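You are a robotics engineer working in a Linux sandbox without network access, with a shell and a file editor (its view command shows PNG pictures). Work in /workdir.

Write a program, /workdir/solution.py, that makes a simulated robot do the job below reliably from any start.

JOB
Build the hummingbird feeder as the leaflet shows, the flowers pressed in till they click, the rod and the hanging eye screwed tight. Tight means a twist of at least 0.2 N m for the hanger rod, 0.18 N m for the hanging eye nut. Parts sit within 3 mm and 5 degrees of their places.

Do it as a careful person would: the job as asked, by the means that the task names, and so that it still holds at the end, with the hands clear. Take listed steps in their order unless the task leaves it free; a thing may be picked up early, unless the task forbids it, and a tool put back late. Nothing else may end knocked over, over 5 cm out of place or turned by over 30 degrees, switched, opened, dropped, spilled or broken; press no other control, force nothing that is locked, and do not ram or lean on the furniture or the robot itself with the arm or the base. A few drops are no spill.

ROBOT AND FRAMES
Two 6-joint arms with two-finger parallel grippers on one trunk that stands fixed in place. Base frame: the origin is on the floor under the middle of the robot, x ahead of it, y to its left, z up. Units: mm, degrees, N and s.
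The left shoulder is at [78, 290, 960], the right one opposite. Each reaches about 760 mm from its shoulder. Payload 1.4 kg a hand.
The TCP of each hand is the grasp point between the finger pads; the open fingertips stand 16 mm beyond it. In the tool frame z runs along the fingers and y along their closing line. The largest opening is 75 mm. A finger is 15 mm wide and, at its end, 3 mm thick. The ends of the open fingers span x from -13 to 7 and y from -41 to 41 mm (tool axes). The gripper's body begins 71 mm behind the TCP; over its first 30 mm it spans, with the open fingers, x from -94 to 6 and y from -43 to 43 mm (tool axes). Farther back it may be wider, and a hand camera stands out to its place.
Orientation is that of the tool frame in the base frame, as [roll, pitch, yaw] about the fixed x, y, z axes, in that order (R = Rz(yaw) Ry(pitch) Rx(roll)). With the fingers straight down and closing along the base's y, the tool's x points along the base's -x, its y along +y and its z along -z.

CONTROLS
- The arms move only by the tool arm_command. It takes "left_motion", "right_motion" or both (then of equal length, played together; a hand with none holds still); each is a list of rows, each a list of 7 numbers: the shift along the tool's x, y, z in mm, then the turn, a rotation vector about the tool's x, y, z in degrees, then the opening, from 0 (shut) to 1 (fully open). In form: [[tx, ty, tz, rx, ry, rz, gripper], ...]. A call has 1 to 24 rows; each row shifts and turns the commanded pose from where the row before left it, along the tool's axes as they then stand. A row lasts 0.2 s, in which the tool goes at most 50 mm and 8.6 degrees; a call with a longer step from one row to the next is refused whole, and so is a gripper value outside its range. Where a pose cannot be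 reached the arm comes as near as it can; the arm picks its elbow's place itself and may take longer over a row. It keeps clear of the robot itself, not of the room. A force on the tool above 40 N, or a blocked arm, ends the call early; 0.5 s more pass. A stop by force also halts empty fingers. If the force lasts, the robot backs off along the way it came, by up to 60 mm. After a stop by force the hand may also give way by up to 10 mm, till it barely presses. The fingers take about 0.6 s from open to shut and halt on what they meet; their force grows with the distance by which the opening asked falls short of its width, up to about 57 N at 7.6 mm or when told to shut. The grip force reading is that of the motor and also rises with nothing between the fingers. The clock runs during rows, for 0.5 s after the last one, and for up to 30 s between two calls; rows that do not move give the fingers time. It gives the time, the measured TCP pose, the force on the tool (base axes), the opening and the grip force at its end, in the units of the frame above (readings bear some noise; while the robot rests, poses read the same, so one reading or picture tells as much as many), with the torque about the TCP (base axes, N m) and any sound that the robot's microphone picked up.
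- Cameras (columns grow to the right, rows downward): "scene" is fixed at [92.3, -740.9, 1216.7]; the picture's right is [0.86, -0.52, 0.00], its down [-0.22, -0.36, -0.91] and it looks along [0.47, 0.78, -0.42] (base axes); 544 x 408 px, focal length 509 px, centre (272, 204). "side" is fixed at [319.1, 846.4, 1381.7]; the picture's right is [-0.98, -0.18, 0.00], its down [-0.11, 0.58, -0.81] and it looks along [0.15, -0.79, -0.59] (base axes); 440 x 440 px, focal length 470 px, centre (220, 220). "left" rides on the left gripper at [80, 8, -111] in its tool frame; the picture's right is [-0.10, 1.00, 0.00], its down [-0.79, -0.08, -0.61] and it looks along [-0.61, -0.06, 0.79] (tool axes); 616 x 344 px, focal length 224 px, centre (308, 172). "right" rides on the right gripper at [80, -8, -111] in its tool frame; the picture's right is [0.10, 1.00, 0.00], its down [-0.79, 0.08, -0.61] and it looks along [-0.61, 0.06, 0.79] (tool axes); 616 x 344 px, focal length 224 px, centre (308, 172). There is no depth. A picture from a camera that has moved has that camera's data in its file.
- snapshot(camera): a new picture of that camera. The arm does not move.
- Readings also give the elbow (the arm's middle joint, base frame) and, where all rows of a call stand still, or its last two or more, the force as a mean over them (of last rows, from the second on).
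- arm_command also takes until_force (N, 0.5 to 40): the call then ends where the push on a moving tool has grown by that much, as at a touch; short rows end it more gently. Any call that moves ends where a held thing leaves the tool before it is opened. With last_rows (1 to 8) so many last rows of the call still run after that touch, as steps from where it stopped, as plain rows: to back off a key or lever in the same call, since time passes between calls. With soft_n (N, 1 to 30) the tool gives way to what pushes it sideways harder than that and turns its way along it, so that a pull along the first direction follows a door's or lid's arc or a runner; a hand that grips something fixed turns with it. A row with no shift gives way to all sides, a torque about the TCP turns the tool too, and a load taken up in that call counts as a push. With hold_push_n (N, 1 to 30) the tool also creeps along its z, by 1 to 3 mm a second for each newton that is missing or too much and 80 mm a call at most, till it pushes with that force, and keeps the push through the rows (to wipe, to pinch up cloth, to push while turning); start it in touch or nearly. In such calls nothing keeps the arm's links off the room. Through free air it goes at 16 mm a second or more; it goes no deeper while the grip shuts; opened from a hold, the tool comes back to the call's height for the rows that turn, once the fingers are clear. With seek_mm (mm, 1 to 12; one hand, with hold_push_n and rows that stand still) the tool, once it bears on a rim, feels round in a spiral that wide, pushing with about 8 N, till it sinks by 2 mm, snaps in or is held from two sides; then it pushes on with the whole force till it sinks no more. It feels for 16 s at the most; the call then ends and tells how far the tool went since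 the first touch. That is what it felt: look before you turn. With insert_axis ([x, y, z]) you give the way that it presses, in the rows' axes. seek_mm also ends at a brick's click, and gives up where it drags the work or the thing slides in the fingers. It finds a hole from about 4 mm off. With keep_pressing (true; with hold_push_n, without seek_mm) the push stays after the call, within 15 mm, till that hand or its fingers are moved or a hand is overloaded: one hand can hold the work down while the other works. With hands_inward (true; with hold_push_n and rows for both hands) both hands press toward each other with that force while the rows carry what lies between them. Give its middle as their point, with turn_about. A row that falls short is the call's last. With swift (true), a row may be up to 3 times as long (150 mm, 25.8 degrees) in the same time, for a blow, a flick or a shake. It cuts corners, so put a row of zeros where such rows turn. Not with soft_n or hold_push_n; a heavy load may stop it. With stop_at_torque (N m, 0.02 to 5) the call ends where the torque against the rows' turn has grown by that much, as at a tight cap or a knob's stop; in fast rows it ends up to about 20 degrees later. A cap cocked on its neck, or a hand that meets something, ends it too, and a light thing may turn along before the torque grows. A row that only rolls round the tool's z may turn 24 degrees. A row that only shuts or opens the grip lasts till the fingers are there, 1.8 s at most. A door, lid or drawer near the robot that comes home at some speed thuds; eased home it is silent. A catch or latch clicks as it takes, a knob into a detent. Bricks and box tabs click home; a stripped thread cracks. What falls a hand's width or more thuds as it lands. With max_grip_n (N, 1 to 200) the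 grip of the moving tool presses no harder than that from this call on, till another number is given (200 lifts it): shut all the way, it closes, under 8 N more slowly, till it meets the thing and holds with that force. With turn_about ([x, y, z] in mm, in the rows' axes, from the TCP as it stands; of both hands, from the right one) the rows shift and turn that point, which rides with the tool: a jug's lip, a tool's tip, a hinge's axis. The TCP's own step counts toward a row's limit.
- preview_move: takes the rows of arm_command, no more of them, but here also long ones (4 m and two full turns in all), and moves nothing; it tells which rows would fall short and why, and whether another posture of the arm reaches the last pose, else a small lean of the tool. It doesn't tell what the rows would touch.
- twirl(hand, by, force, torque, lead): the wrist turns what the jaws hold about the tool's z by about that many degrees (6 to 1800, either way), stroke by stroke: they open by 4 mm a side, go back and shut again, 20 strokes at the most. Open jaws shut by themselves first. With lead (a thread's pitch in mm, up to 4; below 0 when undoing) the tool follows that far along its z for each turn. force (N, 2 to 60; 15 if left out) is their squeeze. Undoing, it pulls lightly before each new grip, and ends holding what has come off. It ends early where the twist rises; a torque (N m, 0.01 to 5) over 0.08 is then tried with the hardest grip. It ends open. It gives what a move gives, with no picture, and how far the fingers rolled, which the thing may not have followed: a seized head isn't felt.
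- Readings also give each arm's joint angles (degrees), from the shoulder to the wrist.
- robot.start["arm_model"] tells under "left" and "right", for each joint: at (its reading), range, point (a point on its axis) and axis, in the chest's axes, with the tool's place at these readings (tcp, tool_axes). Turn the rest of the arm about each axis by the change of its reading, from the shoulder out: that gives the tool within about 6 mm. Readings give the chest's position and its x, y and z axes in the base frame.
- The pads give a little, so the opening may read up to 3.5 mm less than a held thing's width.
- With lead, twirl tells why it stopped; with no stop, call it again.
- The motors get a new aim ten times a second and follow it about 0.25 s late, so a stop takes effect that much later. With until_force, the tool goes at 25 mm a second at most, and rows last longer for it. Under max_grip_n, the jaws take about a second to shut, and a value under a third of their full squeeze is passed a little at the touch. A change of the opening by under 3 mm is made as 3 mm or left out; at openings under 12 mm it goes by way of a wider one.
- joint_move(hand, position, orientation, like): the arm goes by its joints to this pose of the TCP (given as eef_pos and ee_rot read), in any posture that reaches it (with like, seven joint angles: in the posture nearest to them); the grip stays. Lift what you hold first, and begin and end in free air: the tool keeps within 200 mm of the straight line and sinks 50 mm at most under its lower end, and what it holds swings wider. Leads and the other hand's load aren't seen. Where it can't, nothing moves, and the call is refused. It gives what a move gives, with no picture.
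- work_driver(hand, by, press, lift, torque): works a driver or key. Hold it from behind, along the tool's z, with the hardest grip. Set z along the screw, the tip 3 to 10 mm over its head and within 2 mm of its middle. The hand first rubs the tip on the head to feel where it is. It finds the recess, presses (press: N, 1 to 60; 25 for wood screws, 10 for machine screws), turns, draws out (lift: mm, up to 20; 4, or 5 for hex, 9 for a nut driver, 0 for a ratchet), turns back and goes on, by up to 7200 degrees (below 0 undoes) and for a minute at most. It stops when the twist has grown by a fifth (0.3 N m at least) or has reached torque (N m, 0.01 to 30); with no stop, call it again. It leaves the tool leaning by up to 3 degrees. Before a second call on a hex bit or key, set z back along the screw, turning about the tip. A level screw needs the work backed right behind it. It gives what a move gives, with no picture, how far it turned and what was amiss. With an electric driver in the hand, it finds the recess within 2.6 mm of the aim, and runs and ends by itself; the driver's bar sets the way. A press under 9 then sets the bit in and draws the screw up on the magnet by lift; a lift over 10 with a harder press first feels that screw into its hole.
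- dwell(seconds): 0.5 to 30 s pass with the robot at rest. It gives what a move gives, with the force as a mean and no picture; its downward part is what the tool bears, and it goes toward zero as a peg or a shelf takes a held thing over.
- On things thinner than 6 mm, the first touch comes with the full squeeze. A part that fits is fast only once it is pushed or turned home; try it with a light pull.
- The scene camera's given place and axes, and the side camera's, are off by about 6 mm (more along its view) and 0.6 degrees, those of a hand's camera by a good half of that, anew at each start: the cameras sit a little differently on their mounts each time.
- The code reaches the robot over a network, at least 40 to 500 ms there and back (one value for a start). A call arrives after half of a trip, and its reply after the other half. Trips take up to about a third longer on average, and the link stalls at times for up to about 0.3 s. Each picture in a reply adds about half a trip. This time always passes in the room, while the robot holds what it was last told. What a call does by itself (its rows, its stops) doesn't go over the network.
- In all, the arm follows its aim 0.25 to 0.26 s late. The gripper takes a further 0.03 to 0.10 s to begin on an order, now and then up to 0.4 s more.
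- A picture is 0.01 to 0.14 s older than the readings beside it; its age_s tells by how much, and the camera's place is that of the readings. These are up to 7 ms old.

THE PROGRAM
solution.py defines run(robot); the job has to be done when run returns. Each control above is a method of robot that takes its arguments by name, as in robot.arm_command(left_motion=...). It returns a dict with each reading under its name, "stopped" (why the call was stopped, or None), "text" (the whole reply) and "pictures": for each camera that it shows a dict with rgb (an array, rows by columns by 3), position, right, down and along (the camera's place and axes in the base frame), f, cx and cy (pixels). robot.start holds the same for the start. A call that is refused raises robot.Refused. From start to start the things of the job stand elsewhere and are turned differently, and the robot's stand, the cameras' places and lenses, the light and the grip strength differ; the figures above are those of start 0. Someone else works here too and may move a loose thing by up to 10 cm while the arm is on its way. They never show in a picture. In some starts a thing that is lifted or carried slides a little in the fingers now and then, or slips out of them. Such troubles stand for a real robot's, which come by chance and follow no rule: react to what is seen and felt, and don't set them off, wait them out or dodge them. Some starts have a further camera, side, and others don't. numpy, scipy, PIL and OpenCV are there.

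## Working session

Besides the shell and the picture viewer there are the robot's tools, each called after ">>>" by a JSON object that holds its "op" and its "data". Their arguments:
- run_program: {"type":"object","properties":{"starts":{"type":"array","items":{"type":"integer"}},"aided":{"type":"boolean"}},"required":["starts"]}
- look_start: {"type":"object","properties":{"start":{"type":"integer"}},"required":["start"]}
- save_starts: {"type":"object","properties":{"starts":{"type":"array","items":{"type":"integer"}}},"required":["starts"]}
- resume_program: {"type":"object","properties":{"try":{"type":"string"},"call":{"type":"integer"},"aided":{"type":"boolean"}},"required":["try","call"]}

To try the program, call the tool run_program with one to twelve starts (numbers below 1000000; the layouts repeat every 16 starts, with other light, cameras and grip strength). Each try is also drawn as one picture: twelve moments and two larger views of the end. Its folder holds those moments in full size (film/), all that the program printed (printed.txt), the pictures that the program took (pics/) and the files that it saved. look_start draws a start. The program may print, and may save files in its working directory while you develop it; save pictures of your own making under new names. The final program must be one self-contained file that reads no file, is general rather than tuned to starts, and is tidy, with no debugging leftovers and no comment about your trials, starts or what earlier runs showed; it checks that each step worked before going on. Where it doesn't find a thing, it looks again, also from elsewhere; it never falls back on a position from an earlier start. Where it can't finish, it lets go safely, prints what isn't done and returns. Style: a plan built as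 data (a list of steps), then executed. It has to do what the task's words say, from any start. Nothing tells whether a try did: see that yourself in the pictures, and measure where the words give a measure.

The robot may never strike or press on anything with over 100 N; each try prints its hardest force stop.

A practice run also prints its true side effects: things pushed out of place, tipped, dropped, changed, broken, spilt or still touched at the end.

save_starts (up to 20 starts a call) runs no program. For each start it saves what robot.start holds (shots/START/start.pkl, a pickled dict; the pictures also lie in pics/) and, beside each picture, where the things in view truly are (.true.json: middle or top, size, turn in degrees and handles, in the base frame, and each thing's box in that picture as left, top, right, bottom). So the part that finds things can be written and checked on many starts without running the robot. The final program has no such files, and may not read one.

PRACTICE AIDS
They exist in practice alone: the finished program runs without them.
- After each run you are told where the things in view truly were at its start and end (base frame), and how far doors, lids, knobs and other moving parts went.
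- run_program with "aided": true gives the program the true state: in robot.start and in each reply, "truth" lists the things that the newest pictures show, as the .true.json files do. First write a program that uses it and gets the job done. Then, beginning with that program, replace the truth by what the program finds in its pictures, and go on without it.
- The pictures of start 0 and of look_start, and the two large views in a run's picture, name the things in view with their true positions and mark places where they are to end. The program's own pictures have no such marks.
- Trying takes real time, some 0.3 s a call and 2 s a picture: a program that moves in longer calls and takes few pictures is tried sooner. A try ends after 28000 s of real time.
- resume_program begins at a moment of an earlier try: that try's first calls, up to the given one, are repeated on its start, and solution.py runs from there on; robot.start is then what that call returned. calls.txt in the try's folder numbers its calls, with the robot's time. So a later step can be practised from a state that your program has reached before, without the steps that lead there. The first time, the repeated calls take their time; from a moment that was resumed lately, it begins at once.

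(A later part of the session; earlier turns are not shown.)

```bash
cd /workdir/dev; cat src/d_world.py src/e_arm.py
```

```text
# ---------------------------------------------------------------- what is where

Fit = namedtuple('Fit', 'state rows misses quality count')


class Body:
    """A camera or a part: an uncertain pose in the frame of its parent (None: the room)."""

    def __init__(self, world, parent, base, doubt, kind=None):
        self.world, self.parent, self.base, self.kind = world, parent, base, kind
        self.at = world.unknowns(doubt)
        self.known = self.fitted = self.level = False

    @property
    def shape(self):
        return SHAPES[self.kind]

    @property
    def local(self):
        return moved(self.base, self.world.state[self.at])

    @property
    def pose(self):
        return self.parent.pose @ self.local if self.parent else self.local

    @property
    def place(self):
        return self.pose[:3, 3]

    def jacobian(self):
        above = self.parent.pose if self.parent else np.eye(4)
        J = lever(self.place - above[:3, 3]) @ self.parent.jacobian() if self.parent else np.zeros((6, len(self.world.state)))
        J[:, self.at] += np.kron(np.eye(2), above[:3, :3])
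        return J

    def put_at(self, local, doubt=None):
        self.base, self.world.state[self.at] = local, 0
        if doubt is not None:
            self.world.spread[self.at] = self.world.spread[:, self.at] = 0
            self.loosen(doubt)

    def loosen(self, doubt):
        self.world.spread[self.at, self.at] += np.square(doubt)

    def hand_to(self, parent):
        """From now on it moves with another parent."""
        pose, J = self.pose, self.jacobian()
        self.parent = parent
        self.put_at(inv(parent.pose) @ pose if parent else pose)
        now = self.jacobian()
        own, now[:, self.at] = now[:, self.at].copy(), 0
        F = np.eye(len(self.world.state))
        F[self.at] = own.T @ (J - now)
        self.world.spread = F @ self.world.spread @ F.T


class World:
    """A Kalman filter over the errors of the arms, the mounts of the cameras and the poses of the parts."""

    def __init__(self):
        self.state, self.spread, self.arms, self.parts = np.zeros(0), np.zeros((0, 0)), [], {}
        self.table = self.unknowns([12.0], [735.0])

    def unknowns(self, doubt, guess=0.0):
        at = len(self.state) + np.arange(len(doubt))
        self.state, self.spread = np.r_[self.state, guess + np.zeros(len(at))], np.pad(self.spread, (0, len(at)))
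        self.spread[at, at] = np.square(doubt)
        return at

    @property
    def board(self):
        return self.state[self.table[0]] + BOARD

    def things(self):
        return [part for part in self.parts.values() if part.known]

    def gain(self, rows, spread):
        return np.linalg.solve(rows @ spread @ rows.T + np.eye(len(rows)), rows @ spread).T

    def learn(self, rows, misses):
        """Takes in that rows times the change of the state should be misses, give or take 1."""
        K = self.gain(rows, self.spread)
        self.state = self.state + K @ misses
        self.spread = self.spread - K @ rows @ self.spread
        self.spread = (self.spread + self.spread.T) / 2

    def surprise(self, rows, misses):
        return misses @ np.linalg.solve(rows @ self.spread @ rows.T + np.eye(len(rows)), misses)

    def seen_from(self, camera, body):
        """The body's pose in the camera's axes, and how that changes with the state."""
        eye, pose = camera.pose, body.pose
        G = body.jacobian() - lever(pose[:3, 3] - eye[:3, 3]) @ camera.jacobian()
        return inv(eye) @ pose, np.kron(np.eye(2), eye[:3, :3].T) @ G

    def in_sight(self, eye, points, skip=None):
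        """Which of the points no gripper and no other part hides from the eye."""
        clear = np.ones(len(points), bool)
        for arm in self.arms if not isinstance(skip, Arm) else ():
            for pose, block in arm.blocks():
                back = inv(pose)
                clear &= ~block.hides(put(back, eye), put(back, points), 1.2)
        sight = unit(points - eye)
        for part in self.things():
            pose = part.pose
            if part is not skip and norm(np.cross(put(pose, part.shape.middle) - eye, sight)).min() < part.shape.size:
                back = inv(pose)
                clear &= ~hidden(part.shape.solid, put(back, eye), put(back, points))
        return clear

    def outline(self, picture, body, step):
        """The body's contours that the picture should show, a point every step pixels."""
        eye, pose = picture.camera.pose, body.pose
        local = put(inv(pose), eye[:3, 3])
        contours = finger_contours(body.width) if isinstance(body, Arm) else body.shape.contours
        P, T, O, looks = whole_outline(contours, local, step / picture.f)
        keep = picture.within(put(inv(eye) @ pose, P))
        if keep.any():
            keep &= self.in_sight(eye[:3, 3], put(pose, P + 0.5 * O), body)
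            if not isinstance(body, Arm):
                keep &= ~hidden(body.shape.solid, local, P + 0.8 * O + 1.5 * unit(local - P))
        return Outline(P[keep], T[keep], O[keep], looks[keep]), keep.mean()

    def search(self, picture, body, spread):
        """Moves the state to where the outline lies best on edges, over the range that the spread allows."""
        C, G = self.seen_from(picture.camera, body)
        outline, _ = self.outline(picture, body, 4)
        if len(outline.points) < 6:
            return 0
        middle = outline.points.mean(0)
        p = put(C, middle)
        J = picture.f / p[2] * np.c_[np.eye(2), -p[:2] / p[2]]
        carry = (lever(p - C[:3, 3]) @ G)[:3]
        S = J @ carry @ spread @ carry.T @ J.T
        reach = np.clip(2.5 * np.sqrt(np.diag(S)), 1, 70)
        stride = max(1.0, np.sqrt(reach.prod()) / 14)
        grid = np.stack(np.meshgrid(*(np.arange(-(r // stride), r // stride + 1) * stride for r in reach)), -1).reshape(-1, 2)
        K = spread @ carry.T @ J.T @ np.linalg.inv(S + 1e-6 * np.eye(2))
        thinned = Outline(*(x[::len(outline.points) // 70 + 1] for x in outline))
        score = picture.scores(C, thinned, grid @ (carry @ K).T, max(1.4, 0.7 * stride))
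        self.state = self.state + K @ grid[(score * (1 - 0.1 * norm(grid / reach) ** 2)).argmax()]
        return reach.max()

    def refine(self, picture, body, start, spread, reaches):
        """Draws the outline onto the edges near it; start and spread tell what was believed before."""
        for i, reach in enumerate(reaches):
            if i == 0 or reach != reaches[i - 1]:
                outline, _ = self.outline(picture, body, 3.5 if reach > 2 else 2.5)
            if len(outline.points) < 8:
                return None
            C, G = self.seen_from(picture.camera, body)
            P, pixel, normal = picture.normals(C, outline)
            offset, match = picture.edges(pixel, normal, outline.looks, reach)
            pull = picture.f / P[:, 2:] * np.c_[normal, -(normal * P[:, :2]).sum(1) / P[:, 2]]
            J = np.c_[pull, np.radians(np.cross(P - C[:3, 3], pull)), np.ones(len(P))]
            middle = P.mean(0)
            floor = np.diag([0.1, 0.1, 0.1, 0.4, 0.4, 0.4]) ** 2 + np.pad(np.outer(middle, middle) * 0.003 ** 2, (0, 3))
            floor = lever(C[:3, 3] - middle) @ floor @ lever(C[:3, 3] - middle).T
            sure, left = min(1, 30 / (match.sum() + 1e-6)) / (0.15 * reach) ** 2, offset
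            for _ in range(3):
                weight = match * sure / (1 + (left / (0.3 * reach)) ** 2)
                H, g = J.T @ (weight[:, None] * J), J.T @ (weight * offset)
                H[6, 6] += 1 / 0.25 ** 2
                values, vectors = np.linalg.eigh(H[:6, :6] - np.outer(H[:6, 6], H[6, :6]) / H[6, 6])
                values = np.sqrt(np.maximum(values, 1e-9))
                A = (vectors * values).T
                soften = np.linalg.inv(np.linalg.cholesky(np.eye(6) + A @ floor @ A.T))
                rows = soften @ A @ G
                misses = soften @ (vectors.T @ (g[:6] - H[:6, 6] * g[6] / H[6, 6]) / values) + rows @ (self.state - start)
                state = start + self.gain(rows, spread) @ misses
                left = offset - J[:, :6] @ G @ (state - self.state)
            self.state = state
        good = match * (np.abs(left) < 1.0)
        return Fit(state, rows, misses, good.mean(), good.sum())

    def turn_to_fit(self, picture, part):
        """The turn about its axis at which a part's outline fits best."""
        C = inv(picture.camera.pose) @ part.pose
        turns = np.arange(-0.5, 0.5, 3 / part.shape.symmetry / (1 if part.shape.radius > 50 else 0.3)) * part.shape.symmetry
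        outlines = (whole_outline(part.shape.contours, inv(C @ spin(turn))[:3, 3], 3 / picture.f) for turn in turns)
        return turns[np.argmax([picture.scores(C @ spin(turn), outline, np.zeros((1, 3)), 1.3)[0]
                                for turn, outline in zip(turns, outlines)])]

    def trace(self, *what):
        pass

    def track(self, picture, body, slack=2.0, least=0.35):
        """Measures a body near where it is believed to be, allowing that it has moved by slack."""
        if self.outline(picture, body, 8)[1] < 0.2:
            return None
        start, spread = self.state.copy(), self.spread.copy()
        give = np.zeros(len(start))
        if not isinstance(body, Arm):
            loose = body.parent if body.fitted else body
            give[loose.at] = np.square(slack * np.array([1, 1, 0.15, 0.1, 0.1, 1] if loose.parent is None else [1] * 6))
        vague = self.search(picture, body, spread + np.diag(give)) > 20
        fit = self.refine(picture, body, start, spread + np.diag(give), (9, 9, 4, 4, 2, 2)[0 if vague else 2:])
        self.state = start
        if fit is None or fit.quality < least or fit.count < 6:
            return None
        if self.surprise(fit.rows, fit.misses) > 16:
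            self.spread = spread + np.diag(give)
            if self.surprise(fit.rows, fit.misses) > 40:
                self.spread = spread
                return None
        self.learn(fit.rows, fit.misses)
        return fit


# ---------------------------------------------------------------- arms

JOINTS = [0, 1, 3, 4, 5, 6]


def read_pose(reading, side):
    return frame(reading[side + '_eef_pos'], Rotation.from_euler('xyz', reading[side + '_ee_rot'], degrees=True).as_matrix())


class Chain:
    """An arm as its motors know it. Takes one set of joint angles or many."""

    def __init__(self, start, side):
        model, chest = start['arm_model'][side], np.array(start['chest position'], float)
        self.zero, self.limits = np.array(model['at'])[JOINTS], np.array(model['range'], float)[JOINTS].T
        self.points, self.axes = np.array(model['point'])[JOINTS] + chest, unit(np.array(model['axis'])[JOINTS])
        self.tool = frame(model['tcp'] + chest, nearest_rotation(model['tool_axes']))
        self.twists = np.zeros((6, 4, 4))
        self.twists[:, :3, :3] = np.cross(np.eye(3), self.axes[:, None])
        self.twists[:, :3, 3] = np.cross(self.points, self.axes)

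    def links(self, q):
        """The tool's pose, and a point and the axis of each joint."""
        a = np.radians(q - self.zero)[..., None, None]
        E = np.eye(4) + np.sin(a) * self.twists + (1 - np.cos(a)) * (self.twists @ self.twists)
        for i in range(1, 6):
            E[..., i, :, :] = E[..., i - 1, :, :] @ E[..., i, :, :]
        R = E[..., :3, :3]
        return E[..., 5, :, :] @ self.tool, (R @ self.points[..., None])[..., 0] + E[..., :3, 3], (R @ self.axes[..., None])[..., 0]

    def jacobian(self, q):
        T, points, axes = self.links(q)
        return T, np.concatenate([np.radians(np.cross(axes, T[..., None, :3, 3] - points)), axes], -1).swapaxes(-1, -2)

    def loads(self, q):
        """How hard the gripper's weight pulls on each joint."""
        T, points, axes = self.links(q)
        return (np.cross(put(T, (-40, 0, -80))[..., None, :] - points, -UP) * axes).sum(-1) / 160

    def solve(self, T, q):
        """Joint angles near q for the pose, and by how much they miss it."""
        q = np.broadcast_to(q, T.shape[:-2] + (6,))
        for _ in range(14):
            F, J = self.jacobian(q)
            miss = gap(F, T)
            if np.abs(miss).max() < 2e-3:
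                break
            Jt = J.swapaxes(-1, -2)
            step = np.linalg.solve(Jt @ J + 1e-3 * np.eye(6), Jt @ miss[..., None])[..., 0]
            q = q + step * np.minimum(1, 35 / (np.abs(step).max(-1, keepdims=True) + 1e-9))
            q = np.clip(q, self.limits[0] - 12, self.limits[1] + 12)
        return q, np.abs(miss).max(-1)


class Arm:
    """An arm as it truly stands: its joints are offset, have play and bend under the gripper's weight."""
    PLAY = np.array([0.12, 0.06, 0.06, 0.08, 0.1, 0.15])

    def __init__(self, world, start, side):
        self.world, self.side, self.chain = world, side, Chain(start, side)
        self.offset = world.unknowns([1.0, 1.0, 1.0, 1.8, 1.8, 4.0])
        self.play = world.unknowns(self.PLAY)
        self.bend = world.unknowns([0, 0.12, 0.12, 0.3, 0.4, 0], np.array([0, 0.05, 0.08, 0.7, 0.5, 0]))
        self.shoulder = Body(world, None, frame(self.chain.points[0]), [2, 2, 2, 0.6, 0.6, 0])
        picture = start['pictures'][side]
        eye = frame(picture['position'], nearest_rotation([picture['right'], picture['down'], picture['along']]))
        self.camera = Body(world, self, inv(read_pose(start, side)) @ eye, [3, 3, 3, 0.35, 0.35, 0.35])
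        self.q = self.chain.zero
        self.read(start)
        world.arms.append(self)

    def read(self, reading):
        """Takes in a reading; the tool's pose in it is finer than its joint angles."""
        q = np.array(reading[self.side + '_joint angles'])[JOINTS]
        T, J = self.chain.jacobian(q)
        weight = np.array([0.3, 0.3, 0.3, 1, 1, 1])
        J = weight[:, None] * J
        q = q + np.linalg.solve(J.T @ J + np.eye(6), J.T @ (weight * gap(T, read_pose(reading, self.side))))
        travel, world = np.abs(q - self.q), self.world
        kept = np.ones(len(world.state))
        kept[self.play] = np.exp(-np.maximum(travel - 0.04, 0) / 1.0)
        world.state, world.spread = world.state * kept, world.spread * np.outer(kept, kept)
        world.spread[self.play, self.play] += self.PLAY ** 2 * (1 - kept[self.play] ** 2)
        world.spread[self.offset, self.offset] += 4e-5 * travel
        self.q, self.load, self.width, self.memo = q, self.chain.loads(q), reading[self.side + '_grip_width'], None

    def errors(self, load):
        state = self.world.state
        return state[self.offset] + state[self.play] + state[self.bend] * load

    @property
    def mount(self):
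        return self.shoulder.local @ inv(self.shoulder.base)

    def pose_at(self, q):
        return self.mount @ self.chain.links(q + self.errors(self.chain.loads(q)))[0]

    def kinematics(self):
        key = self.world.state[self.offset[0]:self.shoulder.at[-1] + 1].tobytes()
        if self.memo is None or self.memo[0] != key:
            T, J = self.chain.jacobian(self.q + self.errors(self.load))
            self.memo = key, self.mount @ T, J
        return self.memo[1:]

    @property
    def pose(self):
        return self.kinematics()[0]

    def jacobian(self):
        T, by_joint = self.kinematics()
        J = lever(T[:3, 3] - self.shoulder.place) @ self.shoulder.jacobian()
        J[:, self.offset] = J[:, self.play] = by_joint
        J[:, self.bend] = by_joint * self.load
        return J

    def solve(self, T, near=None):
        """Joint readings that put the tool truly at T, and how far they stay from the joints' ends."""
        q, miss = self.chain.solve(inv(self.mount) @ T, self.q if near is None else near)
        q = q - self.errors(self.chain.loads(q - self.errors(0)))
        room = np.minimum(q - self.chain.limits[0], self.chain.limits[1] - q).min(-1)
        return q, np.where(miss < 0.1, room, -99.0)

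    def blocks(self, pose=None, width=None):
        pose, width = self.pose if pose is None else pose, self.width if width is None else width
        jaws = [pose @ frame((0, side * width / 2, 0), np.diag([1.0, side, 1.0])) for side in (1, -1)]
        return [(jaw, block) for jaw in jaws for block in FINGER] + [(pose, block) for block in PALM]
```

```bash
cd /workdir/dev; cat src/f_finding.py src/g_hand.py
```

```text
# ---------------------------------------------------------------- finding the parts

FLOWERS = ['flower 1', 'flower 2', 'flower 3', 'flower 4']
PARTS = ['basin', 'ring', 'cover', 'roof', 'cup', *FLOWERS, 'rod', 'nut']
TABLE = np.array([(230, -620), (790, 760)])

Stance = namedtuple('Stance', 'tilt lift give')
STANCES = {'basin': [Stance(0, 0, 3)], 'ring': [Stance(0, 0, 4)], 'cover': [Stance(0, 0, 4)], 'roof': [Stance(0, 0, 4)],
           'cup': [Stance(0, 0, 10)], 'flower': [Stance(0, 0, 3), Stance(61, 3, 5)],
           'rod': [Stance(0, 0, 2)], 'nut': [Stance(90, 12, 10)]}
PATCH = {'basin': (2500, 22000), 'ring': (900, 6000), 'cover': (3500, 22000), 'roof': (3500, 26000), 'cup': (600, 4500),
         'flower': (250, 1500), 'rod': (350, 3000), 'nut': (60, 1200)}


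def height_rows(world, part):
    rows = part.jacobian()[2:3].copy()
    rows[0, world.table] -= 1
    return rows


def settle(world, part):
    """Uses that a loose part stands level on the board or on the table, once the pictures leave no doubt."""
    if part.level or part.parent:
        return
    pose, J = part.pose, part.jacobian()
    stance = min(STANCES[part.kind], key=lambda stance: abs(stance.tilt - angle(pose[:3, 2], UP)))
    if stance.tilt == 0:
        rows, misses = J[3:5] / 0.15, np.degrees(np.cross(pose[:3, 2], UP))[:2] / 0.15
        if world.surprise(rows, misses) > 12:
            return
        world.learn(rows, misses)
    rows = height_rows(world, part)
    above, doubt = part.place[2] - stance.lift - world.board, np.sqrt(rows @ world.spread @ rows.T).item()
    for level in (0, -BOARD):
        if abs(above - level) < 2.5 * doubt + 0.7 and (doubt < 1.6 or level == 0 and part.shape.radius > 50):
            give = 0.25 if stance.tilt == 0 else 1.0
            world.learn(rows / give, np.array([level - above]) / give)
            part.level = True
            return


def patch_point(world, picture, pixel, height):
    eye = picture.camera.pose
    ray = eye[:3, :3] @ picture.ray(pixel)
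    return eye[:3, 3] + ray * (world.board + height - eye[2, 3]) / min(ray[2], -1e-3)


def try_stance(world, picture, part, pixel, stance, turn):
    """Fits the part to a patch, supposing that it rests in that stance. Leaves the world at the fit."""
    R = rot(turn * UP) @ rot((stance.tilt, 0, 0))
    seen = R @ (0, 0, {'flower': 21, 'rod': 30, 'nut': 10}.get(part.kind, part.shape.height / 2))
    pose = frame(patch_point(world, picture, pixel, stance.lift + seen[2]) - seen, R)
    turning = 12 if stance.tilt else 4 if part.shape.symmetry else 0
    part.put_at(pose, [40, 40, 40, stance.give, stance.give, turning])
    world.learn(height_rows(world, part) / 4, np.array([-0.5]))
    start, near = world.state.copy(), np.zeros(len(world.state))
    near[part.at[:2]] = (0.25 * part.shape.size + 1) ** 2
    world.search(picture, part, np.diag(near))
    if part.shape.radius > 50:
        start = world.state.copy()
        world.refine(picture, part, start, world.spread, (9, 9, 5))
    if part.shape.symmetry and not stance.tilt:
        turned = world.turn_to_fit(picture, part)
        part.base = part.base @ spin(turned)
    fit = world.refine(picture, part, start, world.spread, (4, 4, 2, 2))
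    if fit is None or world.outline(picture, part, 8)[1] < 0.45:
        return 0.0, None
    world.state = start
    return fit.quality - 0.012 * world.surprise(fit.rows, fit.misses), fit


def likely_turns(world, picture, part, pixel, stance):
    """The two most likely headings of a part that lies on its side."""
    turns, scores = np.arange(0, 360, 15.0), []
    shifts = np.stack(np.meshgrid(*[np.arange(-9, 9.1, 1.5)] * 2, 0), -1).reshape(-1, 3) @ picture.camera.pose[:3, :3]
    for turn in turns:
        R = rot(turn * UP) @ rot((stance.tilt, 0, 0))
        seen = R @ (0, 0, 21 if part.kind == 'flower' else 10)
        pose = frame(patch_point(world, picture, pixel, stance.lift + seen[2]) - seen, R)
        C = inv(picture.camera.pose) @ pose
        scores.append(picture.scores(C, whole_outline(part.shape.contours, inv(C)[:3, 3], 3 / picture.f), shifts, 1.3).max())
    first = np.argmax(scores)
    return turns[first], turns[np.argmax(np.where(np.abs((turns - turns[first] + 180) % 360 - 180) > 40, scores, 0))]


def explained(world, picture, pixel, colour):
    """Whether a patch belongs to a gripper or to a part that is already known."""
    eye = picture.camera.pose
    ray = eye[:3, :3] @ picture.ray(pixel)
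    return any(norm(np.cross(put(part.pose, part.shape.middle) - eye[:3, 3], ray)) < 0.8 * part.shape.size + 4
               for part in world.things() if colour in (part.shape.colour, 'brass') and (part.kind != 'ring' or colour == 'white')
               and (part.kind, colour) != ('rod', 'yellow'))


def find(world, picture, wanted=PARTS):
    """Looks all over the picture for those of the wanted parts whose place is not known."""
    for colour in ('white', 'green', 'red', 'yellow', 'brass'):
        def missing():
            return {world.parts[name].kind: world.parts[name] for name in reversed(wanted)
                    if not world.parts[name].known and world.parts[name].shape.colour == colour}
        for pixel, area in picture.blobs(colour) if missing() else ():
            point = patch_point(world, picture, pixel, 15)
            if (point[:2] < TABLE[0]).any() or (point[:2] > TABLE[1]).any() or explained(world, picture, pixel, colour):
                continue
            area = area * (norm(point - picture.camera.place) / picture.f) ** 2 * picture.ray(pixel)[2] ** 3
            saved, best = (world.state.copy(), world.spread.copy()), (0.0,)
            for part in missing().values():
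                for stance in STANCES[part.kind] if PATCH[part.kind][0] < area < PATCH[part.kind][1] else ():
                    if best[0] > 0.8 and stance.tilt:
                        continue
                    for turn in likely_turns(world, picture, part, pixel, stance) if stance.tilt else (0,):
                        score, fit = try_stance(world, picture, part, pixel, stance, turn)
                        world.trace(part, area, stance, turn, score, fit)
                        if score > best[0]:
                            best = score, fit, part, part.base, world.state, world.spread
                        world.state, world.spread = saved[0].copy(), saved[1].copy()
            if best[0] > (0.45 if colour == 'brass' else 0.55):
                _, fit, part, part.base, world.state, world.spread = best
                world.learn(fit.rows, fit.misses)
                part.known, part.level = True, False
                settle(world, part)


# ---------------------------------------------------------------- moving

FRICTION = np.array([0.36, 1.35, 0.82, 0.75, 0.58, 0.66])
SAG = np.array([0.0, -0.25, -0.12, -0.05, 0.0, 0.0])
ELASTIC = np.array([0.25, 0.065, 0.11, 0.11, 0.14, 0.1])
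DELAY = np.array([0.0, 0.05, 0.06, 0.08, 0.1, 0.08])
LIFT = np.array([0.0, -1.0, 0.0, 1.0, 0.0, 0.0])
OPEN = 75.0


class Trouble(Exception):
    """A step did not work."""


def pointing(azimuth, pitch, roll=0.0):
    """Tool axes with the fingers leaning by pitch from straight down toward the azimuth."""
    return (rot(np.multiply.outer(azimuth, UP)) @ rot(np.multiply.outer(pitch, (0, -1, 0)))
            @ rot(np.multiply.outer(roll, UP)) @ np.diag([-1.0, 1.0, -1.0]))


def eased(count):
    return (1 - np.cos(np.pi * np.arange(1, count + 1) / count))[:, None] / 2


class Hand(Arm):
    """Drives an arm. Each joint trails its command by its friction, so the command leads it by as much."""

    def __init__(self, robot, world, side):
        super().__init__(world, robot.start, side)
        self.robot, self.reading = robot, robot.start
        self.command, self.grip, self.held = self.q.copy(), 1.0, None
        self.trail = np.c_[FRICTION, SAG]
        self.trail_spread = np.tile(np.diag([0.12, 0.12]) ** 2, (6, 1, 1))

    @property
    def force(self):
        return np.array(self.reading.get(self.side + '_mean force', self.reading[self.side + '_contact_force']))

    def note(self, reading):
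        self.reading = reading
        for arm in self.world.arms:
            arm.read(reading)

    def send(self, commands, **options):
        poses = self.chain.links(np.vstack([self.command, commands]))[0]
        steps = inv(poses[:-1]) @ poses[1:]
        rows = np.c_[steps[:, :3, 3], turn_of(steps[:, :3, :3]), np.full(len(steps), self.grip)]
        if (norm(rows[:, :3]) > 49).any() or (norm(rows[:, 3:6]) > 8.5).any():
            options['swift'] = True
        for first in range(0, len(rows), 24):
            self.note(self.robot.arm_command(**{self.side + '_motion': rows[first:first + 24].tolist()}, **options))
            if self.reading['stopped']:
                return False
        self.command = np.array(commands[-1])
        return True

    def follow(self, path, rest=2, free=True, **options):
        """Takes the joints along the path, a row for each of its points."""
        start, at, lead, way, commands = self.q, self.q, self.command - self.q, np.zeros(6), []
        speeds = np.gradient(np.vstack([start, path, path[-1]]), axis=0)[1:-1] / 0.2
        speeds[-1] = 0
        for q, speed in zip(path, speeds):
            moves = np.abs(q - at) > 0.12
            way = np.where(moves, np.sign(q - at), way)
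            lead = np.where(moves, way * self.trail[:, 0] + self.trail[:, 1], lead)
            at = np.where(moves | (np.sign(q - at) == way), q, at)
            commands.append(at + lead + DELAY * speed)
        done = self.send(commands + commands[-1:] * rest, **options)
        if done and free and rest > 1:
            self.learn_trail(way * (np.abs(self.q - start) > 0.6))
        return done

    def learn_trail(self, way):
        for j in np.flatnonzero(way):
            row, spread = np.array([way[j], 1.0]), self.trail_spread[j] + np.diag([0.03, 0.06]) ** 2
            gain = spread @ row / (row @ spread @ row + 0.1 ** 2)
            self.trail[j] += gain * (self.command[j] - self.q[j] - row @ self.trail[j])
            self.trail_spread[j] = spread - np.outer(gain, row @ spread)

    def line(self, goal, speed=110, **options):
        """Moves the tool straight to a true pose."""
        step = gap(self.pose, goal)
        length = max(norm(step[:3]), 2.5 * norm(step[3:]))
        path, room = self.solve(moved(self.pose, eased(int(6 * length / speed + 0.25 * np.sqrt(length)) + 1) * step))
        if room.min() < -2:
            raise Trouble('the %s arm does not reach' % self.side)
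        return self.follow(path, **options)

    def clearance(self, poses, points, width):
        """For each tool pose, the gripper's distance from the nearest of the points (80 at most)."""
        low = np.min([put(pose, block.corners)[..., 2].min(-1) for pose, block in self.blocks(poses, width)], 0)
        points = points[points[:, 2] > low.min() - 40]
        points = points[norm(points[:, None] - put(poses[::3], (-20, 0, -90))).min(1) < 260]
        near = np.full(len(poses), 80.0)
        for pose, block in self.blocks(poses, width) if len(points) else ():
            near = np.minimum(near, block.distance(put(inv(pose), points)).min(-1))
        return near, low

    def cloud(self):
        """Points on this arm and on what it holds, for the other arm to keep away from."""
        joints = self.chain.links(self.q)[1]
        corners = [put(pose, (block.corners[:, None] + block.corners).reshape(-1, 3)[::3] / 2) for pose, block in self.blocks()]
        forearm = line(joints[2], joints[3], 40)[0][:, None] + 45 * np.r_[np.eye(3), -np.eye(3)]
        load = [put(self.held.pose, self.held.shape.cloud)] if self.held else []
        return np.concatenate(corners + load + [forearm.reshape(-1, 3)])

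    def obstacles(self, skip=()):
        clouds = [put(part.pose, part.shape.cloud) for part in self.world.things()
                  if part not in skip and not isinstance(part.parent, Arm)]
        return np.concatenate(clouds + [arm.cloud() for arm in self.world.arms if arm is not self])

    def room_along(self, path, points):
        """The distance of the gripper and of what it holds from the points and the board, along a path."""
        poses = self.pose_at(path)
        near, low = self.clearance(poses, points, self.width if self.held else max(self.width, self.grip * OPEN))
        if self.held:
            load = put(poses @ self.held.local, self.held.shape.cloud[::4])
            middle, bottom, top = load.mean(1), load[..., 2].min(1), load[..., 2].max(1)
            radius = norm((load - middle[:, None])[..., :2]).max(1)
            aside = norm(points[None, :, :2] - middle[:, None, :2]) - radius[:, None]
            apart = np.maximum(bottom[:, None] - points[:, 2], points[:, 2] - top[:, None])
            near, low = np.minimum(near, np.maximum(aside, apart).min(1)), np.minimum(low, bottom)
        return np.minimum(near, low - self.world.board - BOARD)

    def travel(self, q, speed=60, **options):
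        """Goes by the joints to q, rising over whatever is in the way."""
        points, u = self.obstacles(), np.linspace(0, 1, 25)[:, None]
        ends = self.room_along(np.array([self.q, q]), points)
        best = None
        for height in (0, 4, 8, 13, 19, 26):
            wait = min(0.25, height / 60)
            across = ramp(u, wait / 2, 1 - wait / 2)
            hump = np.sin(np.pi / 2 * np.minimum(ramp(u, 0, 0.35), ramp(u, 1, 0.65)))
            path = self.q + (q - self.q) * (3 * across ** 2 - 2 * across ** 3 if height else u) + height * hump * LIFT
            path = np.clip(path, np.minimum(self.chain.limits[0] + 3, np.minimum(self.q, q)),
                           np.maximum(self.chain.limits[1] - 3, np.maximum(self.q, q)))
            tool = self.pose_at(path)[:, :3, 3]
            wanted = np.minimum(25, np.minimum(ends[0] - 2 + 0.25 * norm(tool - tool[0]), ends[1] - 2 + 0.25 * norm(tool - tool[-1])))
            spare = (self.room_along(path, points) - wanted).min()
            if best is None or spare > best[0]:
                best = spare, path
            if spare > 0:
                break
        if best[0] < -12:
            raise Trouble('no free way for the %s arm' % self.side)
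        length = np.r_[0, np.cumsum(np.abs(np.diff(best[1], axis=0) * (1.2, 1.2, 1, 0.8, 0.7, 0.55)).max(1) + 1e-9)]
        stations = eased(int(6 * length[-1] / speed + 0.5 * np.sqrt(length[-1])) + 1)[:, 0] * length[-1]
        return self.follow(np.array([np.interp(stations, length, joint) for joint in best[1].T]).T, **options)

    def seed(self, poses):
        """Rough joint angles for tool poses, from which to solve."""
        wrist = put(poses, (-44, 0, -166)) - self.chain.points[0]
        q = np.zeros(poses.shape[:-2] + (6,)) + (0, 35, 90, 35, 90, 0)
        q[..., 0] = -heading(wrist)
        q[..., 5] = np.clip((heading(poses[..., :3, 1]) - heading(wrist) + 90) % 360 - 180, -125, 125)
        return q

    def reach(self, poses):
        return self.solve(poses, self.seed(poses))

    def go(self, pose, **options):
        q, room = self.reach(pose)
        if room < -2:
            raise Trouble('the %s arm does not reach' % self.side)
        return self.travel(q, **options)

    def set_fingers(self, width, force=None):
        self.grip = float(np.clip(width / OPEN, 0, 1))
        return self.send([self.command], **({'max_grip_n': force} if force else {}))

    def trim(self, point, shift, along=UP):
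        """Moves a point of the tool by a small shift, across the direction along.

        A joint that sticks still gives a little. That is used first, and the wrist slips for the rest.
        """
        T, J = self.chain.jacobian(self.q)
        J = (lever(point - self.pose[:3, 3]) @ J)[:3]
        across = np.eye(3) - 0.9 * np.outer(along, along)
        lead = self.command - self.q - self.trail[:, 1]
        low, high = (ELASTIC * (way * 0.85 * self.trail[:, 0] - lead) for way in (-1, 1))
        A, wanted = across @ J, across @ shift
        give = lsq_linear(np.r_[A, 0.6 * np.eye(6)], np.r_[wanted, np.zeros(6)], (np.minimum(low, -1e-4), np.maximum(high, 1e-4))).x
        command = self.command + give / ELASTIC
        if norm(A @ give - wanted) > 0.35:
            slip = np.linalg.lstsq(A[:, 3:5], wanted + A[:, :3] @ (ELASTIC * lead)[:3], rcond=None)[0]
            command[:3] = (self.q + self.trail[:, 1])[:3]
            for j, step in zip((3, 4), slip):
                command[j] = self.q[j] + self.trail[j, 1] + (step + np.sign(step) * self.trail[j, 0] if abs(step) > 0.12 else 0)
        return self.send([command] * 3)

    def picture(self):
        return Picture(self.camera, self.robot.snapshot(camera=self.side)['pictures'][self.side])
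```

```bash
cd /workdir/dev; cat src/h_grasps.py src/i_builder.py devlib.py e1.py dv.py t2.py fake.py core.py
```

```text
# ---------------------------------------------------------------- choosing grasps

Hold = namedtuple('Hold', 'height width floor depth force')
HOLDS = {'basin': Hold(56, 6.6, 39, 0, 30), 'cover': Hold(21, 25.6, 11.5, 4, 35), 'ring': Hold(10, 37.2, 2.5, 4, 30),
         'flower': Hold(22, 30, 13.5, 5, 15), 'rod': Hold(104, 5.6, 84, 0, 40), 'roof': Hold(35, 26.8, 26.5, 4, 35),
         'cup': Hold(16, 51.5, 3, 3, 20), 'nut': Hold(8, 26, 2, 8, 30)}
AZIMUTHS = np.arange(24) * 15.0
BACK = frame((0, 0, -50))

Grasp = namedtuple('Grasp', 'cost hand tool turn opening')


def grips(hold, pitches, first):
    """Tool poses in the part's frame, by azimuth and pitch, each as deep as the fingertips may go."""
    R = pointing(first + AZIMUTHS[:, None], pitches[None, :])
    sunk = np.max([-(R @ (x + 1.5, 0, TIP))[..., 2] for x in (6.4, -5.5)], 0) - (hold.height - hold.floor)
    depth = np.clip(sunk / np.maximum(-R[..., 2, 2], 0.3), hold.depth, 12.5)
    return frame(hold.height * UP, R) @ frame(np.stack([np.full(depth.shape, 1.5), 0 * depth, -depth], -1))


def strain(hand, *poses):
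    """A cost for each tool pose, infinite unless the arm also reaches the further poses that belong to it."""
    cost = np.full(poses[0].shape[:-2], np.inf)
    down = poses[0][..., 2, 2] < -0.45
    if down.any():
        solved = [hand.reach(pose[down]) for pose in poses]
        room, q = np.min([room for _, room in solved], 0), solved[0][0]
        lean = angle(poses[0][down][:, :3, 2], -UP)
        cost[down] = np.where(room > 3, 2 * ramp(room, 18, 3) ** 2 + (lean / 35) ** 2 + (q[:, 5] / 110) ** 2 + ((q[:, 4] - 90) / 50) ** 2, np.inf)
    return cost


def crowding(hand, pose, points, width, floor):
    """A cost for how near the gripper comes to things, at the pose and on its way there."""
    near, low = hand.clearance(pose @ frame(np.outer((0, -15, -35), UP)), points, width)
    palm = min(put(pose, block.corners)[:, 2].min() for block in PALM + FINGER[2:]) - hand.world.board
    if near.min() < 2.5 or low[0] < floor + 1.5 or palm < 8:
        return np.inf
    return 3 * ramp(near.min(), 10, 2.5) ** 2 + 2 * ramp(palm, 25, 8) ** 2


def best_grasp(hand, part, goal, turns, rise, hold=None):
    """The best way for a hand to take the part and to set it down, from rise above, at the goal turned by one of turns."""
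    hold, pose = hold or HOLDS[part.kind], part.pose
    upright = angle(pose[:3, 2], UP) < 25
    pitches = np.arange(-30, 56, 7.5) if upright else np.arange(-60, 61, 5.0)
    tools = grips(hold, pitches, 0 if upright else heading(pose[2, :3]))
    taking, placing = pose @ tools, goal @ tools
    take = strain(hand, taking, taking @ BACK) + np.where(np.abs(taking[..., 2, 1]) < (0.45 if upright else 0.2), 0, np.inf)
    place = strain(hand, placing, raised(placing, rise), placing @ BACK) + ((pitches - 12) / 45) ** 2
    steps = np.round(np.asarray(turns) / 15).astype(int)
    costs = take[:, None] + place[(np.arange(24)[:, None] + steps) % 24]
    points, floor = hand.obstacles(), put(pose, part.shape.cloud)[:, 2].min()
    others = np.r_[hand.obstacles(skip=[part]), put(goal, part.shape.cloud)[:0]]
    opening, memo, best = min(OPEN, hold.width + 20), {}, None
    for index in np.argsort(costs, axis=None)[:400]:
        i, k, j = np.unravel_index(index, costs.shape)
        cost, n = costs[i, k, j], (i + steps[k]) % 24
        if not np.isfinite(cost) or best and cost > best.cost - 0.1:
            break
        if (i, j) not in memo:
            memo[i, j] = min((crowding(hand, taking[i, j], points, width, floor) + extra, width)
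                             for width, extra in ((opening, 0), (hold.width + 11, 2.2)))
        if np.isfinite(memo[i, j][0]) and (n, j, 0) not in memo:
            memo[n, j, 0] = crowding(hand, placing[n, j], others, hold.width + 8, hand.world.board)
        cost += memo[i, j][0] + memo.get((n, j, 0), 0)
        if np.isfinite(cost) and (best is None or cost < best.cost):
            best = Grasp(cost, hand, tools[i, j], turns[k], memo[i, j][1])
    return best


# ---------------------------------------------------------------- skills

LOOKOUTS = {'left': [(270, 10, 1000, 0), (425, -8, 975, 12), (290, -35, 995, -5), (480, 18, 965, 18)],
            'right': [(270, 0, 1000, 0), (425, 16, 975, 12), (290, 45, 995, -5), (480, -8, 965, 18)]}


class Builder:
    def __init__(self, robot):
        self.robot, self.world = robot, World()
        self.left, self.right = self.hands = [Hand(robot, self.world, side) for side in ('left', 'right')]
        self.parts = self.world.parts
        for name in PARTS:
            self.parts[name] = Body(self.world, None, np.eye(4), np.zeros(6), name.split()[0])
        self.basin = self.parts['basin']

    def other(self, hand):
        return self.right if hand is self.left else self.left

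    # ---- looking

    def study(self, hand, picture, parts):
        """Measures those of the parts that the picture shows; returns the ones that it confirms."""
        seen = []
        for part in parts:
            if part.known and self.world.track(picture, part, 3.0 if part.parent is None else 1.5):
                settle(self.world, part)
                seen.append(part)
        return seen

    def landmarks(self, hand, count):
        """The loose parts that this camera sees best."""
        eye = hand.camera.pose
        loose = [part for part in self.world.things() if part.parent is None and part.kind != 'nut'
                 and angle(part.place - eye[:3, 3], eye[:3, 2]) < 52 and norm(part.place - eye[:3, 3]) < 480]
        return sorted(loose, key=lambda part: norm(part.place - eye[:3, 3]) / part.shape.size)[:count]

    def overview(self, hand, picture=None):
        picture = picture or hand.picture()
        if hand.width > 40 and not hand.held:
            self.world.track(picture, hand)
        self.study(hand, picture, self.landmarks(hand, 11))
        find(self.world, picture)
        return picture

    def lookout(self, hand, index):
        radius, azimuth, height, pitch = LOOKOUTS[hand.side][index]
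        place = np.append((hand.chain.points[0] + radius * around(azimuth))[:2], height)
        if not hand.held:
            hand.grip = 1.0
        hand.go(frame(place, pointing(0.6 * azimuth, pitch)))

    def survey(self):
        for hand in self.hands:
            self.overview(hand, Picture(hand.camera, self.robot.start['pictures'][hand.side]))
        for index in (1, 0):
            for hand in self.hands:
                self.lookout(hand, index)
                self.overview(hand)

    def look(self, hand, *parts, marks=1):
        picture = hand.picture()
        self.study(hand, picture, [part for part in self.landmarks(hand, marks + 1) if part not in parts][:marks])
        return self.study(hand, picture, parts), picture

    # ---- taking

    def choose(self, part, goal, turns, rise, hands=None, hold=None):
        found = [best_grasp(hand, part, goal, turns, rise, hold) for hand in hands or self.hands]
        return min((grasp for grasp in found if grasp), key=lambda grasp: grasp.cost, default=None)

    def take(self, part, grasp, hold=None):
        hand, hold = grasp.hand, hold or HOLDS[part.kind]
        hand.grip = grasp.opening / OPEN
        hand.go(part.pose @ grasp.tool @ BACK)
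        for back in (16, 0):
            if not self.look(hand, part)[0] and back:
                raise Trouble('the %s is not where it was' % part.kind)
            hand.line(part.pose @ grasp.tool @ frame((0, 0, -back)), speed=70)
        for _ in range(2):
            if norm(gap(hand.pose, part.pose @ grasp.tool)[:3]) > 1.8:
                hand.line(part.pose @ grasp.tool, speed=40)
        hand.set_fingers(0, hold.force)
        if abs(hand.width - hold.width + 1) > 4:
            raise Trouble('the fingers missed the %s' % part.kind)
        self.attach(hand, part, hold)

    def attach(self, hand, part, hold):
        """The fingers have shut on a round part, which centres it between them."""
        part.hand_to(hand)
        hand.held, part.level, part.fitted = part, False, False
        part.loosen([0.7, 3, 0.7, 4, 1.5, 0.5])
        local, rows = part.local, np.zeros((2, len(self.world.state)))
        rows[0, part.at] = lever(local[:3, 2] * hold.height)[1] / 0.4
        rows[1, part.at[3:]] = np.cross(local[:3, 2], (0, 1, 0)) / 1.5
        self.world.learn(rows, -np.array([put(local, hold.height * UP)[1] / 0.4, np.degrees(local[1, 2]) / 1.5]))

    def tool_for(self, hand, goal):
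        """The tool pose that brings the held part to the goal; of a round part, with the least turn."""
        return goal @ inv(hand.held.local)

    def let_go(self, hand, parent=None):
        part = hand.held
        part.hand_to(parent)
        hand.held, part.fitted = None, parent is not None
        part.loosen([0.7, 0.7, 1, 0.7, 0.7, 1])
        hand.set_fingers(min(OPEN, hand.width + 11))
        hand.line(hand.pose @ BACK)

    def observer_pose(self, hand, point):
        """A pose from which this hand's camera sees the point from the side, out of the other hand's way."""
        azimuth, best = heading(point - hand.chain.points[0]), None
        points = hand.obstacles()
        for distance in (200, 240, 290, 350):
            for pitch in (45, 35):
                for turn in (0, 15, -15):
                    R = pointing(azimuth + turn, pitch)
                    sight = R @ hand.camera.local[:3, :3] @ unit(np.array([0, -0.45, 1]))
                    pose = frame(point - distance * sight - R @ hand.camera.local[:3, 3], R)
                    near, low = hand.clearance(pose[None], points, 30)
                    if hand.reach(pose)[1] > 4 and near[0] > 35 and low[0] > self.world.board + 35:
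                        return pose
import pickle, time, os
np.set_printoptions(precision=1,suppress=True,linewidth=200)
NAME={'basin':'nectar basin','cover':'feeder cover','ring':'perch ring','roof':'feeder rain roof','cup':'ant moat cup','rod':'hanger rod','nut':'hanging eye nut','flower':'flower port'}
import sys,io
class _P(pickle.Pickler):
    def persistent_id(s,o):
        if isinstance(o,Rec): return 'robot'
        if isinstance(o,type) and o.__name__ in globals() and globals()[o.__name__] is o and o.__module__==Rec.__module__: return o.__name__
class _U(pickle.Unpickler):
    def persistent_load(s,i): return s.robot if i=='robot' else globals()[i]
def dumps(o):
    f=io.BytesIO(); _P(f).dump(o); return f.getvalue()
def loads(b,robot=None):
    u=_U(io.BytesIO(b)); u.robot=robot; return u.load()
class Rec:
    def __init__(s,robot,n=0): s.robot=robot; s.start=robot.start; s.Refused=robot.Refused; s.n=n; s.b=None; s.t=robot.start.get('time',0); s.truth=None; s.f=open('log.pkl','wb'); s.txt=open('log.txt','w'); s.w(('start',0,None,{k:v for k,v in robot.start.items()},None))
    def w(s,x): pickle.dump(x,s.f); s.f.flush()
    def say(s,*a): print(f'[{s.n} {s.t:.0f}]',*a,file=s.txt,flush=True)
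    def __getattr__(s,k):
        def call(**kw):
            pre=dumps(s.b) if k=='snapshot' and s.b and kw['camera']!='scene' else None
            r=getattr(s.robot,k)(**kw); s.n+=1; s.t=r.get('time',s.t); s.truth=r.get('truth',s.truth); s.w((k,s.n,kw,r,pre))
            if r.get('stopped'): s.say('STOPPED',r['stopped'])
            for l in r['text'].split('\n'):
                if 'sound' in l or 'heard' in l: s.say('SOUND',l)
            return r
        return call
    def mark(s,name): open(f'ck_{name}.pkl','wb').write(pickle.dumps((s.n,dumps(s.b)))); s.say('CHECKPOINT',name)
    def true(s,*kinds,fresh=True):
        if fresh: s.snapshot(camera='scene')
        b=[np.array(t['centre']) for t in s.truth if t['name']==NAME['basin']]; o=[]
        for t in s.truth:
            for k in kinds:
                if t['name']==NAME[k]:
                    d=np.array(t['centre'])-(b[0]*[1,1,0]+[0,0,744] if b and k!='basin' else 0)
                    if k!='flower' or norm(d[:2])<70: o.append(f"{k} {d.astype(int).tolist()} yaw {t['yaw']:.0f} tilt {t['tilt']}")
        return ' | '.join(o)
def resume(robot,path):
    n,b=pickle.load(open(path,'rb')); R=Rec(robot,n); R.b=loads(b,R); return R,R.b
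def fresh(robot):
    R=Rec(robot); R.b=Builder(R); return R,R.b
def run(robot):
    R,b=fresh(robot); say=R.say
    b.survey(); say({n:p.place.round().tolist() if p.known else None for n,p in b.parts.items()}); R.mark('survey')
    cover=b.parts['cover']; seat=frame((0,0,27.))
    t=time.process_time(); g=b.choose(cover,b.basin.pose@seat,AZIMUTHS,60); h=g.hand; say(g.cost,h.side,g.turn,angle(g.tool[:3,2],-UP),time.process_time()-t)
    b.take(cover,g); say('took',h.width,h.reading[h.side+'_finger_force'],cover.local[:3,3],R.true('cover'))
    h.line(raised(h.pose,40)); say(len(b.look(h,cover)[0]),cover.local[:3,3],R.true('cover'))
    def goal(z): return b.basin.pose@frame((0,0,z))@spin(g.turn)
    h.go(b.tool_for(h,goal(85))); o=b.other(h); p=b.observer_pose(o,put(b.basin.pose,(0,0,60)))
    if p is not None: o.go(p)
    def rel():
        d=inv(b.basin.pose)@cover.pose; return np.r_[d[:3,3],angle(d[:3,2],UP)]
    def both():
        s=[[p.kind for p in b.look(x,cover,b.basin)[0]] for x in (h,o)]; say(s,'rel',rel(),'F',h.force,R.true('cover','basin'))
    both(); R.mark('hover')
    h.line(b.tool_for(h,goal(72)),speed=40); both()
    for _ in range(3):
        h.trim(cover.place,(goal(0)[:3,3]-cover.place)*(1,1,0)); say('trim',rel()); both()
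    R.mark('aligned')
    for z in (66,60,54,48,42,36,30,25,22):
        ok=h.line(b.tool_for(h,goal(z)),speed=25,free=False); say(z,ok,'rel',rel(),'F',h.force,R.true('cover','basin'))
        if not ok or rel()[2]>z+5: break
    b.let_go(h,b.basin); both(); R.mark('cover')
    say(R.preview_move(**{h.side+'_motion':[[0,0,0,0,0,0,1]]})['text'])
    say(R.preview_move(**{h.side+'_motion':[[0,0,900,0,0,0,1]]})['text'])
from core import *
from mos import *
NAME={'basin':'nectar basin','cover':'feeder cover','ring':'perch ring','roof':'feeder rain roof','cup':'ant moat cup','rod':'hanger rod','nut':'hanging eye nut','flower':'flower port'}
def truth(s):
    th={}
    for f in glob.glob(f'/workdir/shots/{s%16}/pics/*.true.json'):
        for t in json.load(open(f))['things']: th[(t['name'],tuple(t['centre']))]=t
    return list(th.values())
def errors(w,th):
    G=np.eye(4)
    for it in range(3):
        o={}; X=[]
        for n,p in w.parts.items():
            if not p.known: o[n]=None; continue
            c0=put(p.pose,p.shape.middle); c=put(G,c0); ts=[t for t in th if t['name']==NAME[p.kind]]
            if not ts: continue
            t=min(ts,key=lambda t:norm(c-t['centre'])); o[n]=np.r_[c-t['centre'],angle(p.pose[:3,2],UP)-t['tilt']]
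            if p.kind in('basin','ring','cover','rod','roof') and norm(o[n][:2])<50: X.append((c0,t['centre']))
        if len(X)<2: break
        a,b=np.array(X).transpose(1,0,2); u,v=a-a.mean(0),b-b.mean(0); y=np.degrees(np.arctan2(np.cross(u,v)[:,2].sum(),(u*v)[:,:2].sum()))
        G=frame(b.mean(0))@spin(y)@frame(-a.mean(0))
    w.G=G
    return o
def draw(w,pic,bodies=None,k=2,box=None):
    im=cv2.resize((255*(pic.rgb/255)**.75).astype(np.uint8),None,fx=k,fy=k,interpolation=cv2.INTER_CUBIC)
    for b in bodies or w.things():
        o,_=w.outline(pic,b,3)
        for p in pic.pixel(put(inv(pic.camera.pose)@b.pose,o.points)): cv2.circle(im,tuple(((p+.5)*k).astype(int).tolist()),1 if k>2 else 0,(0,255,255),-1)
    im=Image.fromarray(im)
    return im.crop([int(v*k) for v in box]) if box is not None else im
def world_for(st):
    w=World(); A={h:Arm(w,st,h) for h in ('left','right')}
    for n in PARTS: w.parts[n]=Body(w,None,np.eye(4),[0]*6,n.split()[0])
    return w,A
def entries(run):
    f=open(f'/workdir/runs/{run}/log.pkl','rb')
    while True:
        try: yield pickle.load(f)
        except EOFError: return
class Replay:
    Refused=RuntimeError
    def __init__(s,run): s.it=entries(run); s.start=next(s.it)[3]
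    def __getattr__(s,k):
        def call(**kw):
            e=next(s.it); assert e[0]==k,(e[0],k); return e[3]
        return call
from dv import *
verb='-v' in sys.argv; ims=[]
for run in [a for a in sys.argv[1:] if a!='-v']:
    R=Replay(run); b=Builder(R); w=b.world; s=int(run.split('start')[1]); t0=time.time()
    if verb: w.trace=lambda part,area,stance,turn,score,fit: print('   try',part.kind,int(area),stance.tilt,turn,round(score,2),fit and (round(float(fit.quality),2),int(fit.count)),part.place.round())
    ov=b.overview
    def overview(h,p=None):
        p=ov(h,p); ims.append(draw(w,p,k=1,box=(0,0,616,230)))
        if verb: print(h.side,[n for n,x in b.parts.items() if not x.known])
        return p
    b.overview=overview; b.survey(); e=errors(w,truth(s)); v=np.array([x for x in e.values() if x is not None])
    print(run,f'{time.time()-t0:.1f}s missing',[k for k,x in e.items() if x is None],'rms',np.sqrt(np.median(v**2,0)),'bad',{k:x.round().tolist() for k,x in e.items() if x is not None and (np.abs(x)>[2.5,2.5,2,4]).any()})
mosaic(ims[:6],2,'/tmp/c.png')
from dv import *
class Fake:
    Refused=RuntimeError
    def __init__(s,n):
        s.start=pickle.load(open(f'/workdir/shots/{n}/start.pkl','rb')); s.k={h:Chain(s.start,h) for h in ('left','right')}; s.q={h:k.zero.copy() for h,k in s.k.items()}; s.T={h:k.tool for h,k in s.k.items()}; s.c=dict(s.q); s.t=0; s.w={h:75. for h in s.k}; s.b=None
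    def reading(s):
        r=dict(time=s.t,stopped=None,text='',truth=[])
        for h,k in s.k.items():
            T=k.links(s.q[h])[0]; r.update({h+'_eef_pos':T[:3,3],h+'_ee_rot':Rotation.from_matrix(T[:3,:3]).as_euler('xyz',degrees=True),h+'_joint angles':np.insert(s.q[h],2,0),h+'_grip_width':s.w[h],h+'_contact_force':[0,0,0],h+'_ft_torque':[0,0,0],h+'_finger_force':0})
        return r
    def arm_command(s,**kw):
        for h,k in s.k.items():
            for row in kw.get(h+'_motion',[]):
                assert norm(np.array(row[:3]))<(150 if kw.get('swift') else 50) and norm(np.array(row[3:6]))<(25.8 if kw.get('swift') else 8.6),row
                s.T[h]=s.T[h]@frame(row[:3],rot(row[3:6])); s.c[h]=k.solve(s.T[h],s.c[h])[0]; s.q[h]=np.clip(s.q[h],s.c[h]-SAG-FRICTION,s.c[h]-SAG+FRICTION); s.t+=.2; s.w[h]=row[6]*75
        s.t+=.7; return s.reading()
    def snapshot(s,camera): s.t+=.3; return dict(text='',pictures={camera:s.start['pictures'][camera]})
def placed(n):
    F=Fake(n); b=Builder(F); th=truth(n); fl=[t for t in th if t['name']==NAME['flower']]
    for name,p in b.parts.items():
        ts=fl[int(name[-1])-1:][:1] if p.kind=='flower' else [t for t in th if t['name']==NAME[p.kind]]
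        if not ts: continue
        t=ts[0]; R=rot(t['yaw']*UP)@rot((t['tilt'],0,0)); p.put_at(frame(t['centre']-R@p.shape.middle,R),[1]*6); p.known=True
    return F,b
if __name__=='__main__':
    for n in range(16):
        F,b=placed(n); o=[]
        for i in (1,0):
            for h in b.hands: b.lookout(h,i)
        t0=time.time()
        for name,z,rise in (('cover',27,60),('ring',36,45),('roof',120,80),('cup',160,45),('rod',55,30)):
            g=b.choose(b.parts[name],b.basin.pose@frame((0,0,z)),AZIMUTHS if name!='ring' else np.arange(4)*90.,rise) if b.parts[name].known else None
            o.append(f'{name} {g.hand.side[0]} {g.cost:.1f} {angle(g.tool[:3,2],-UP):.0f}' if g else name+' -')
        print(n,round(F.t),o,round(time.time()-t0,1))
import glob,os
_d=os.path.dirname(os.path.abspath(__file__))
for _f in sorted(glob.glob(_d+'/src/[a-y]_*.py')): exec(compile(open(_f).read(),_f,'exec'))
import pickle,time,json,sys
np.set_printoptions(precision=2,suppress=True,linewidth=200)
exec(open(_d+'/devlib.py').read()); np.set_printoptions(precision=2)
```

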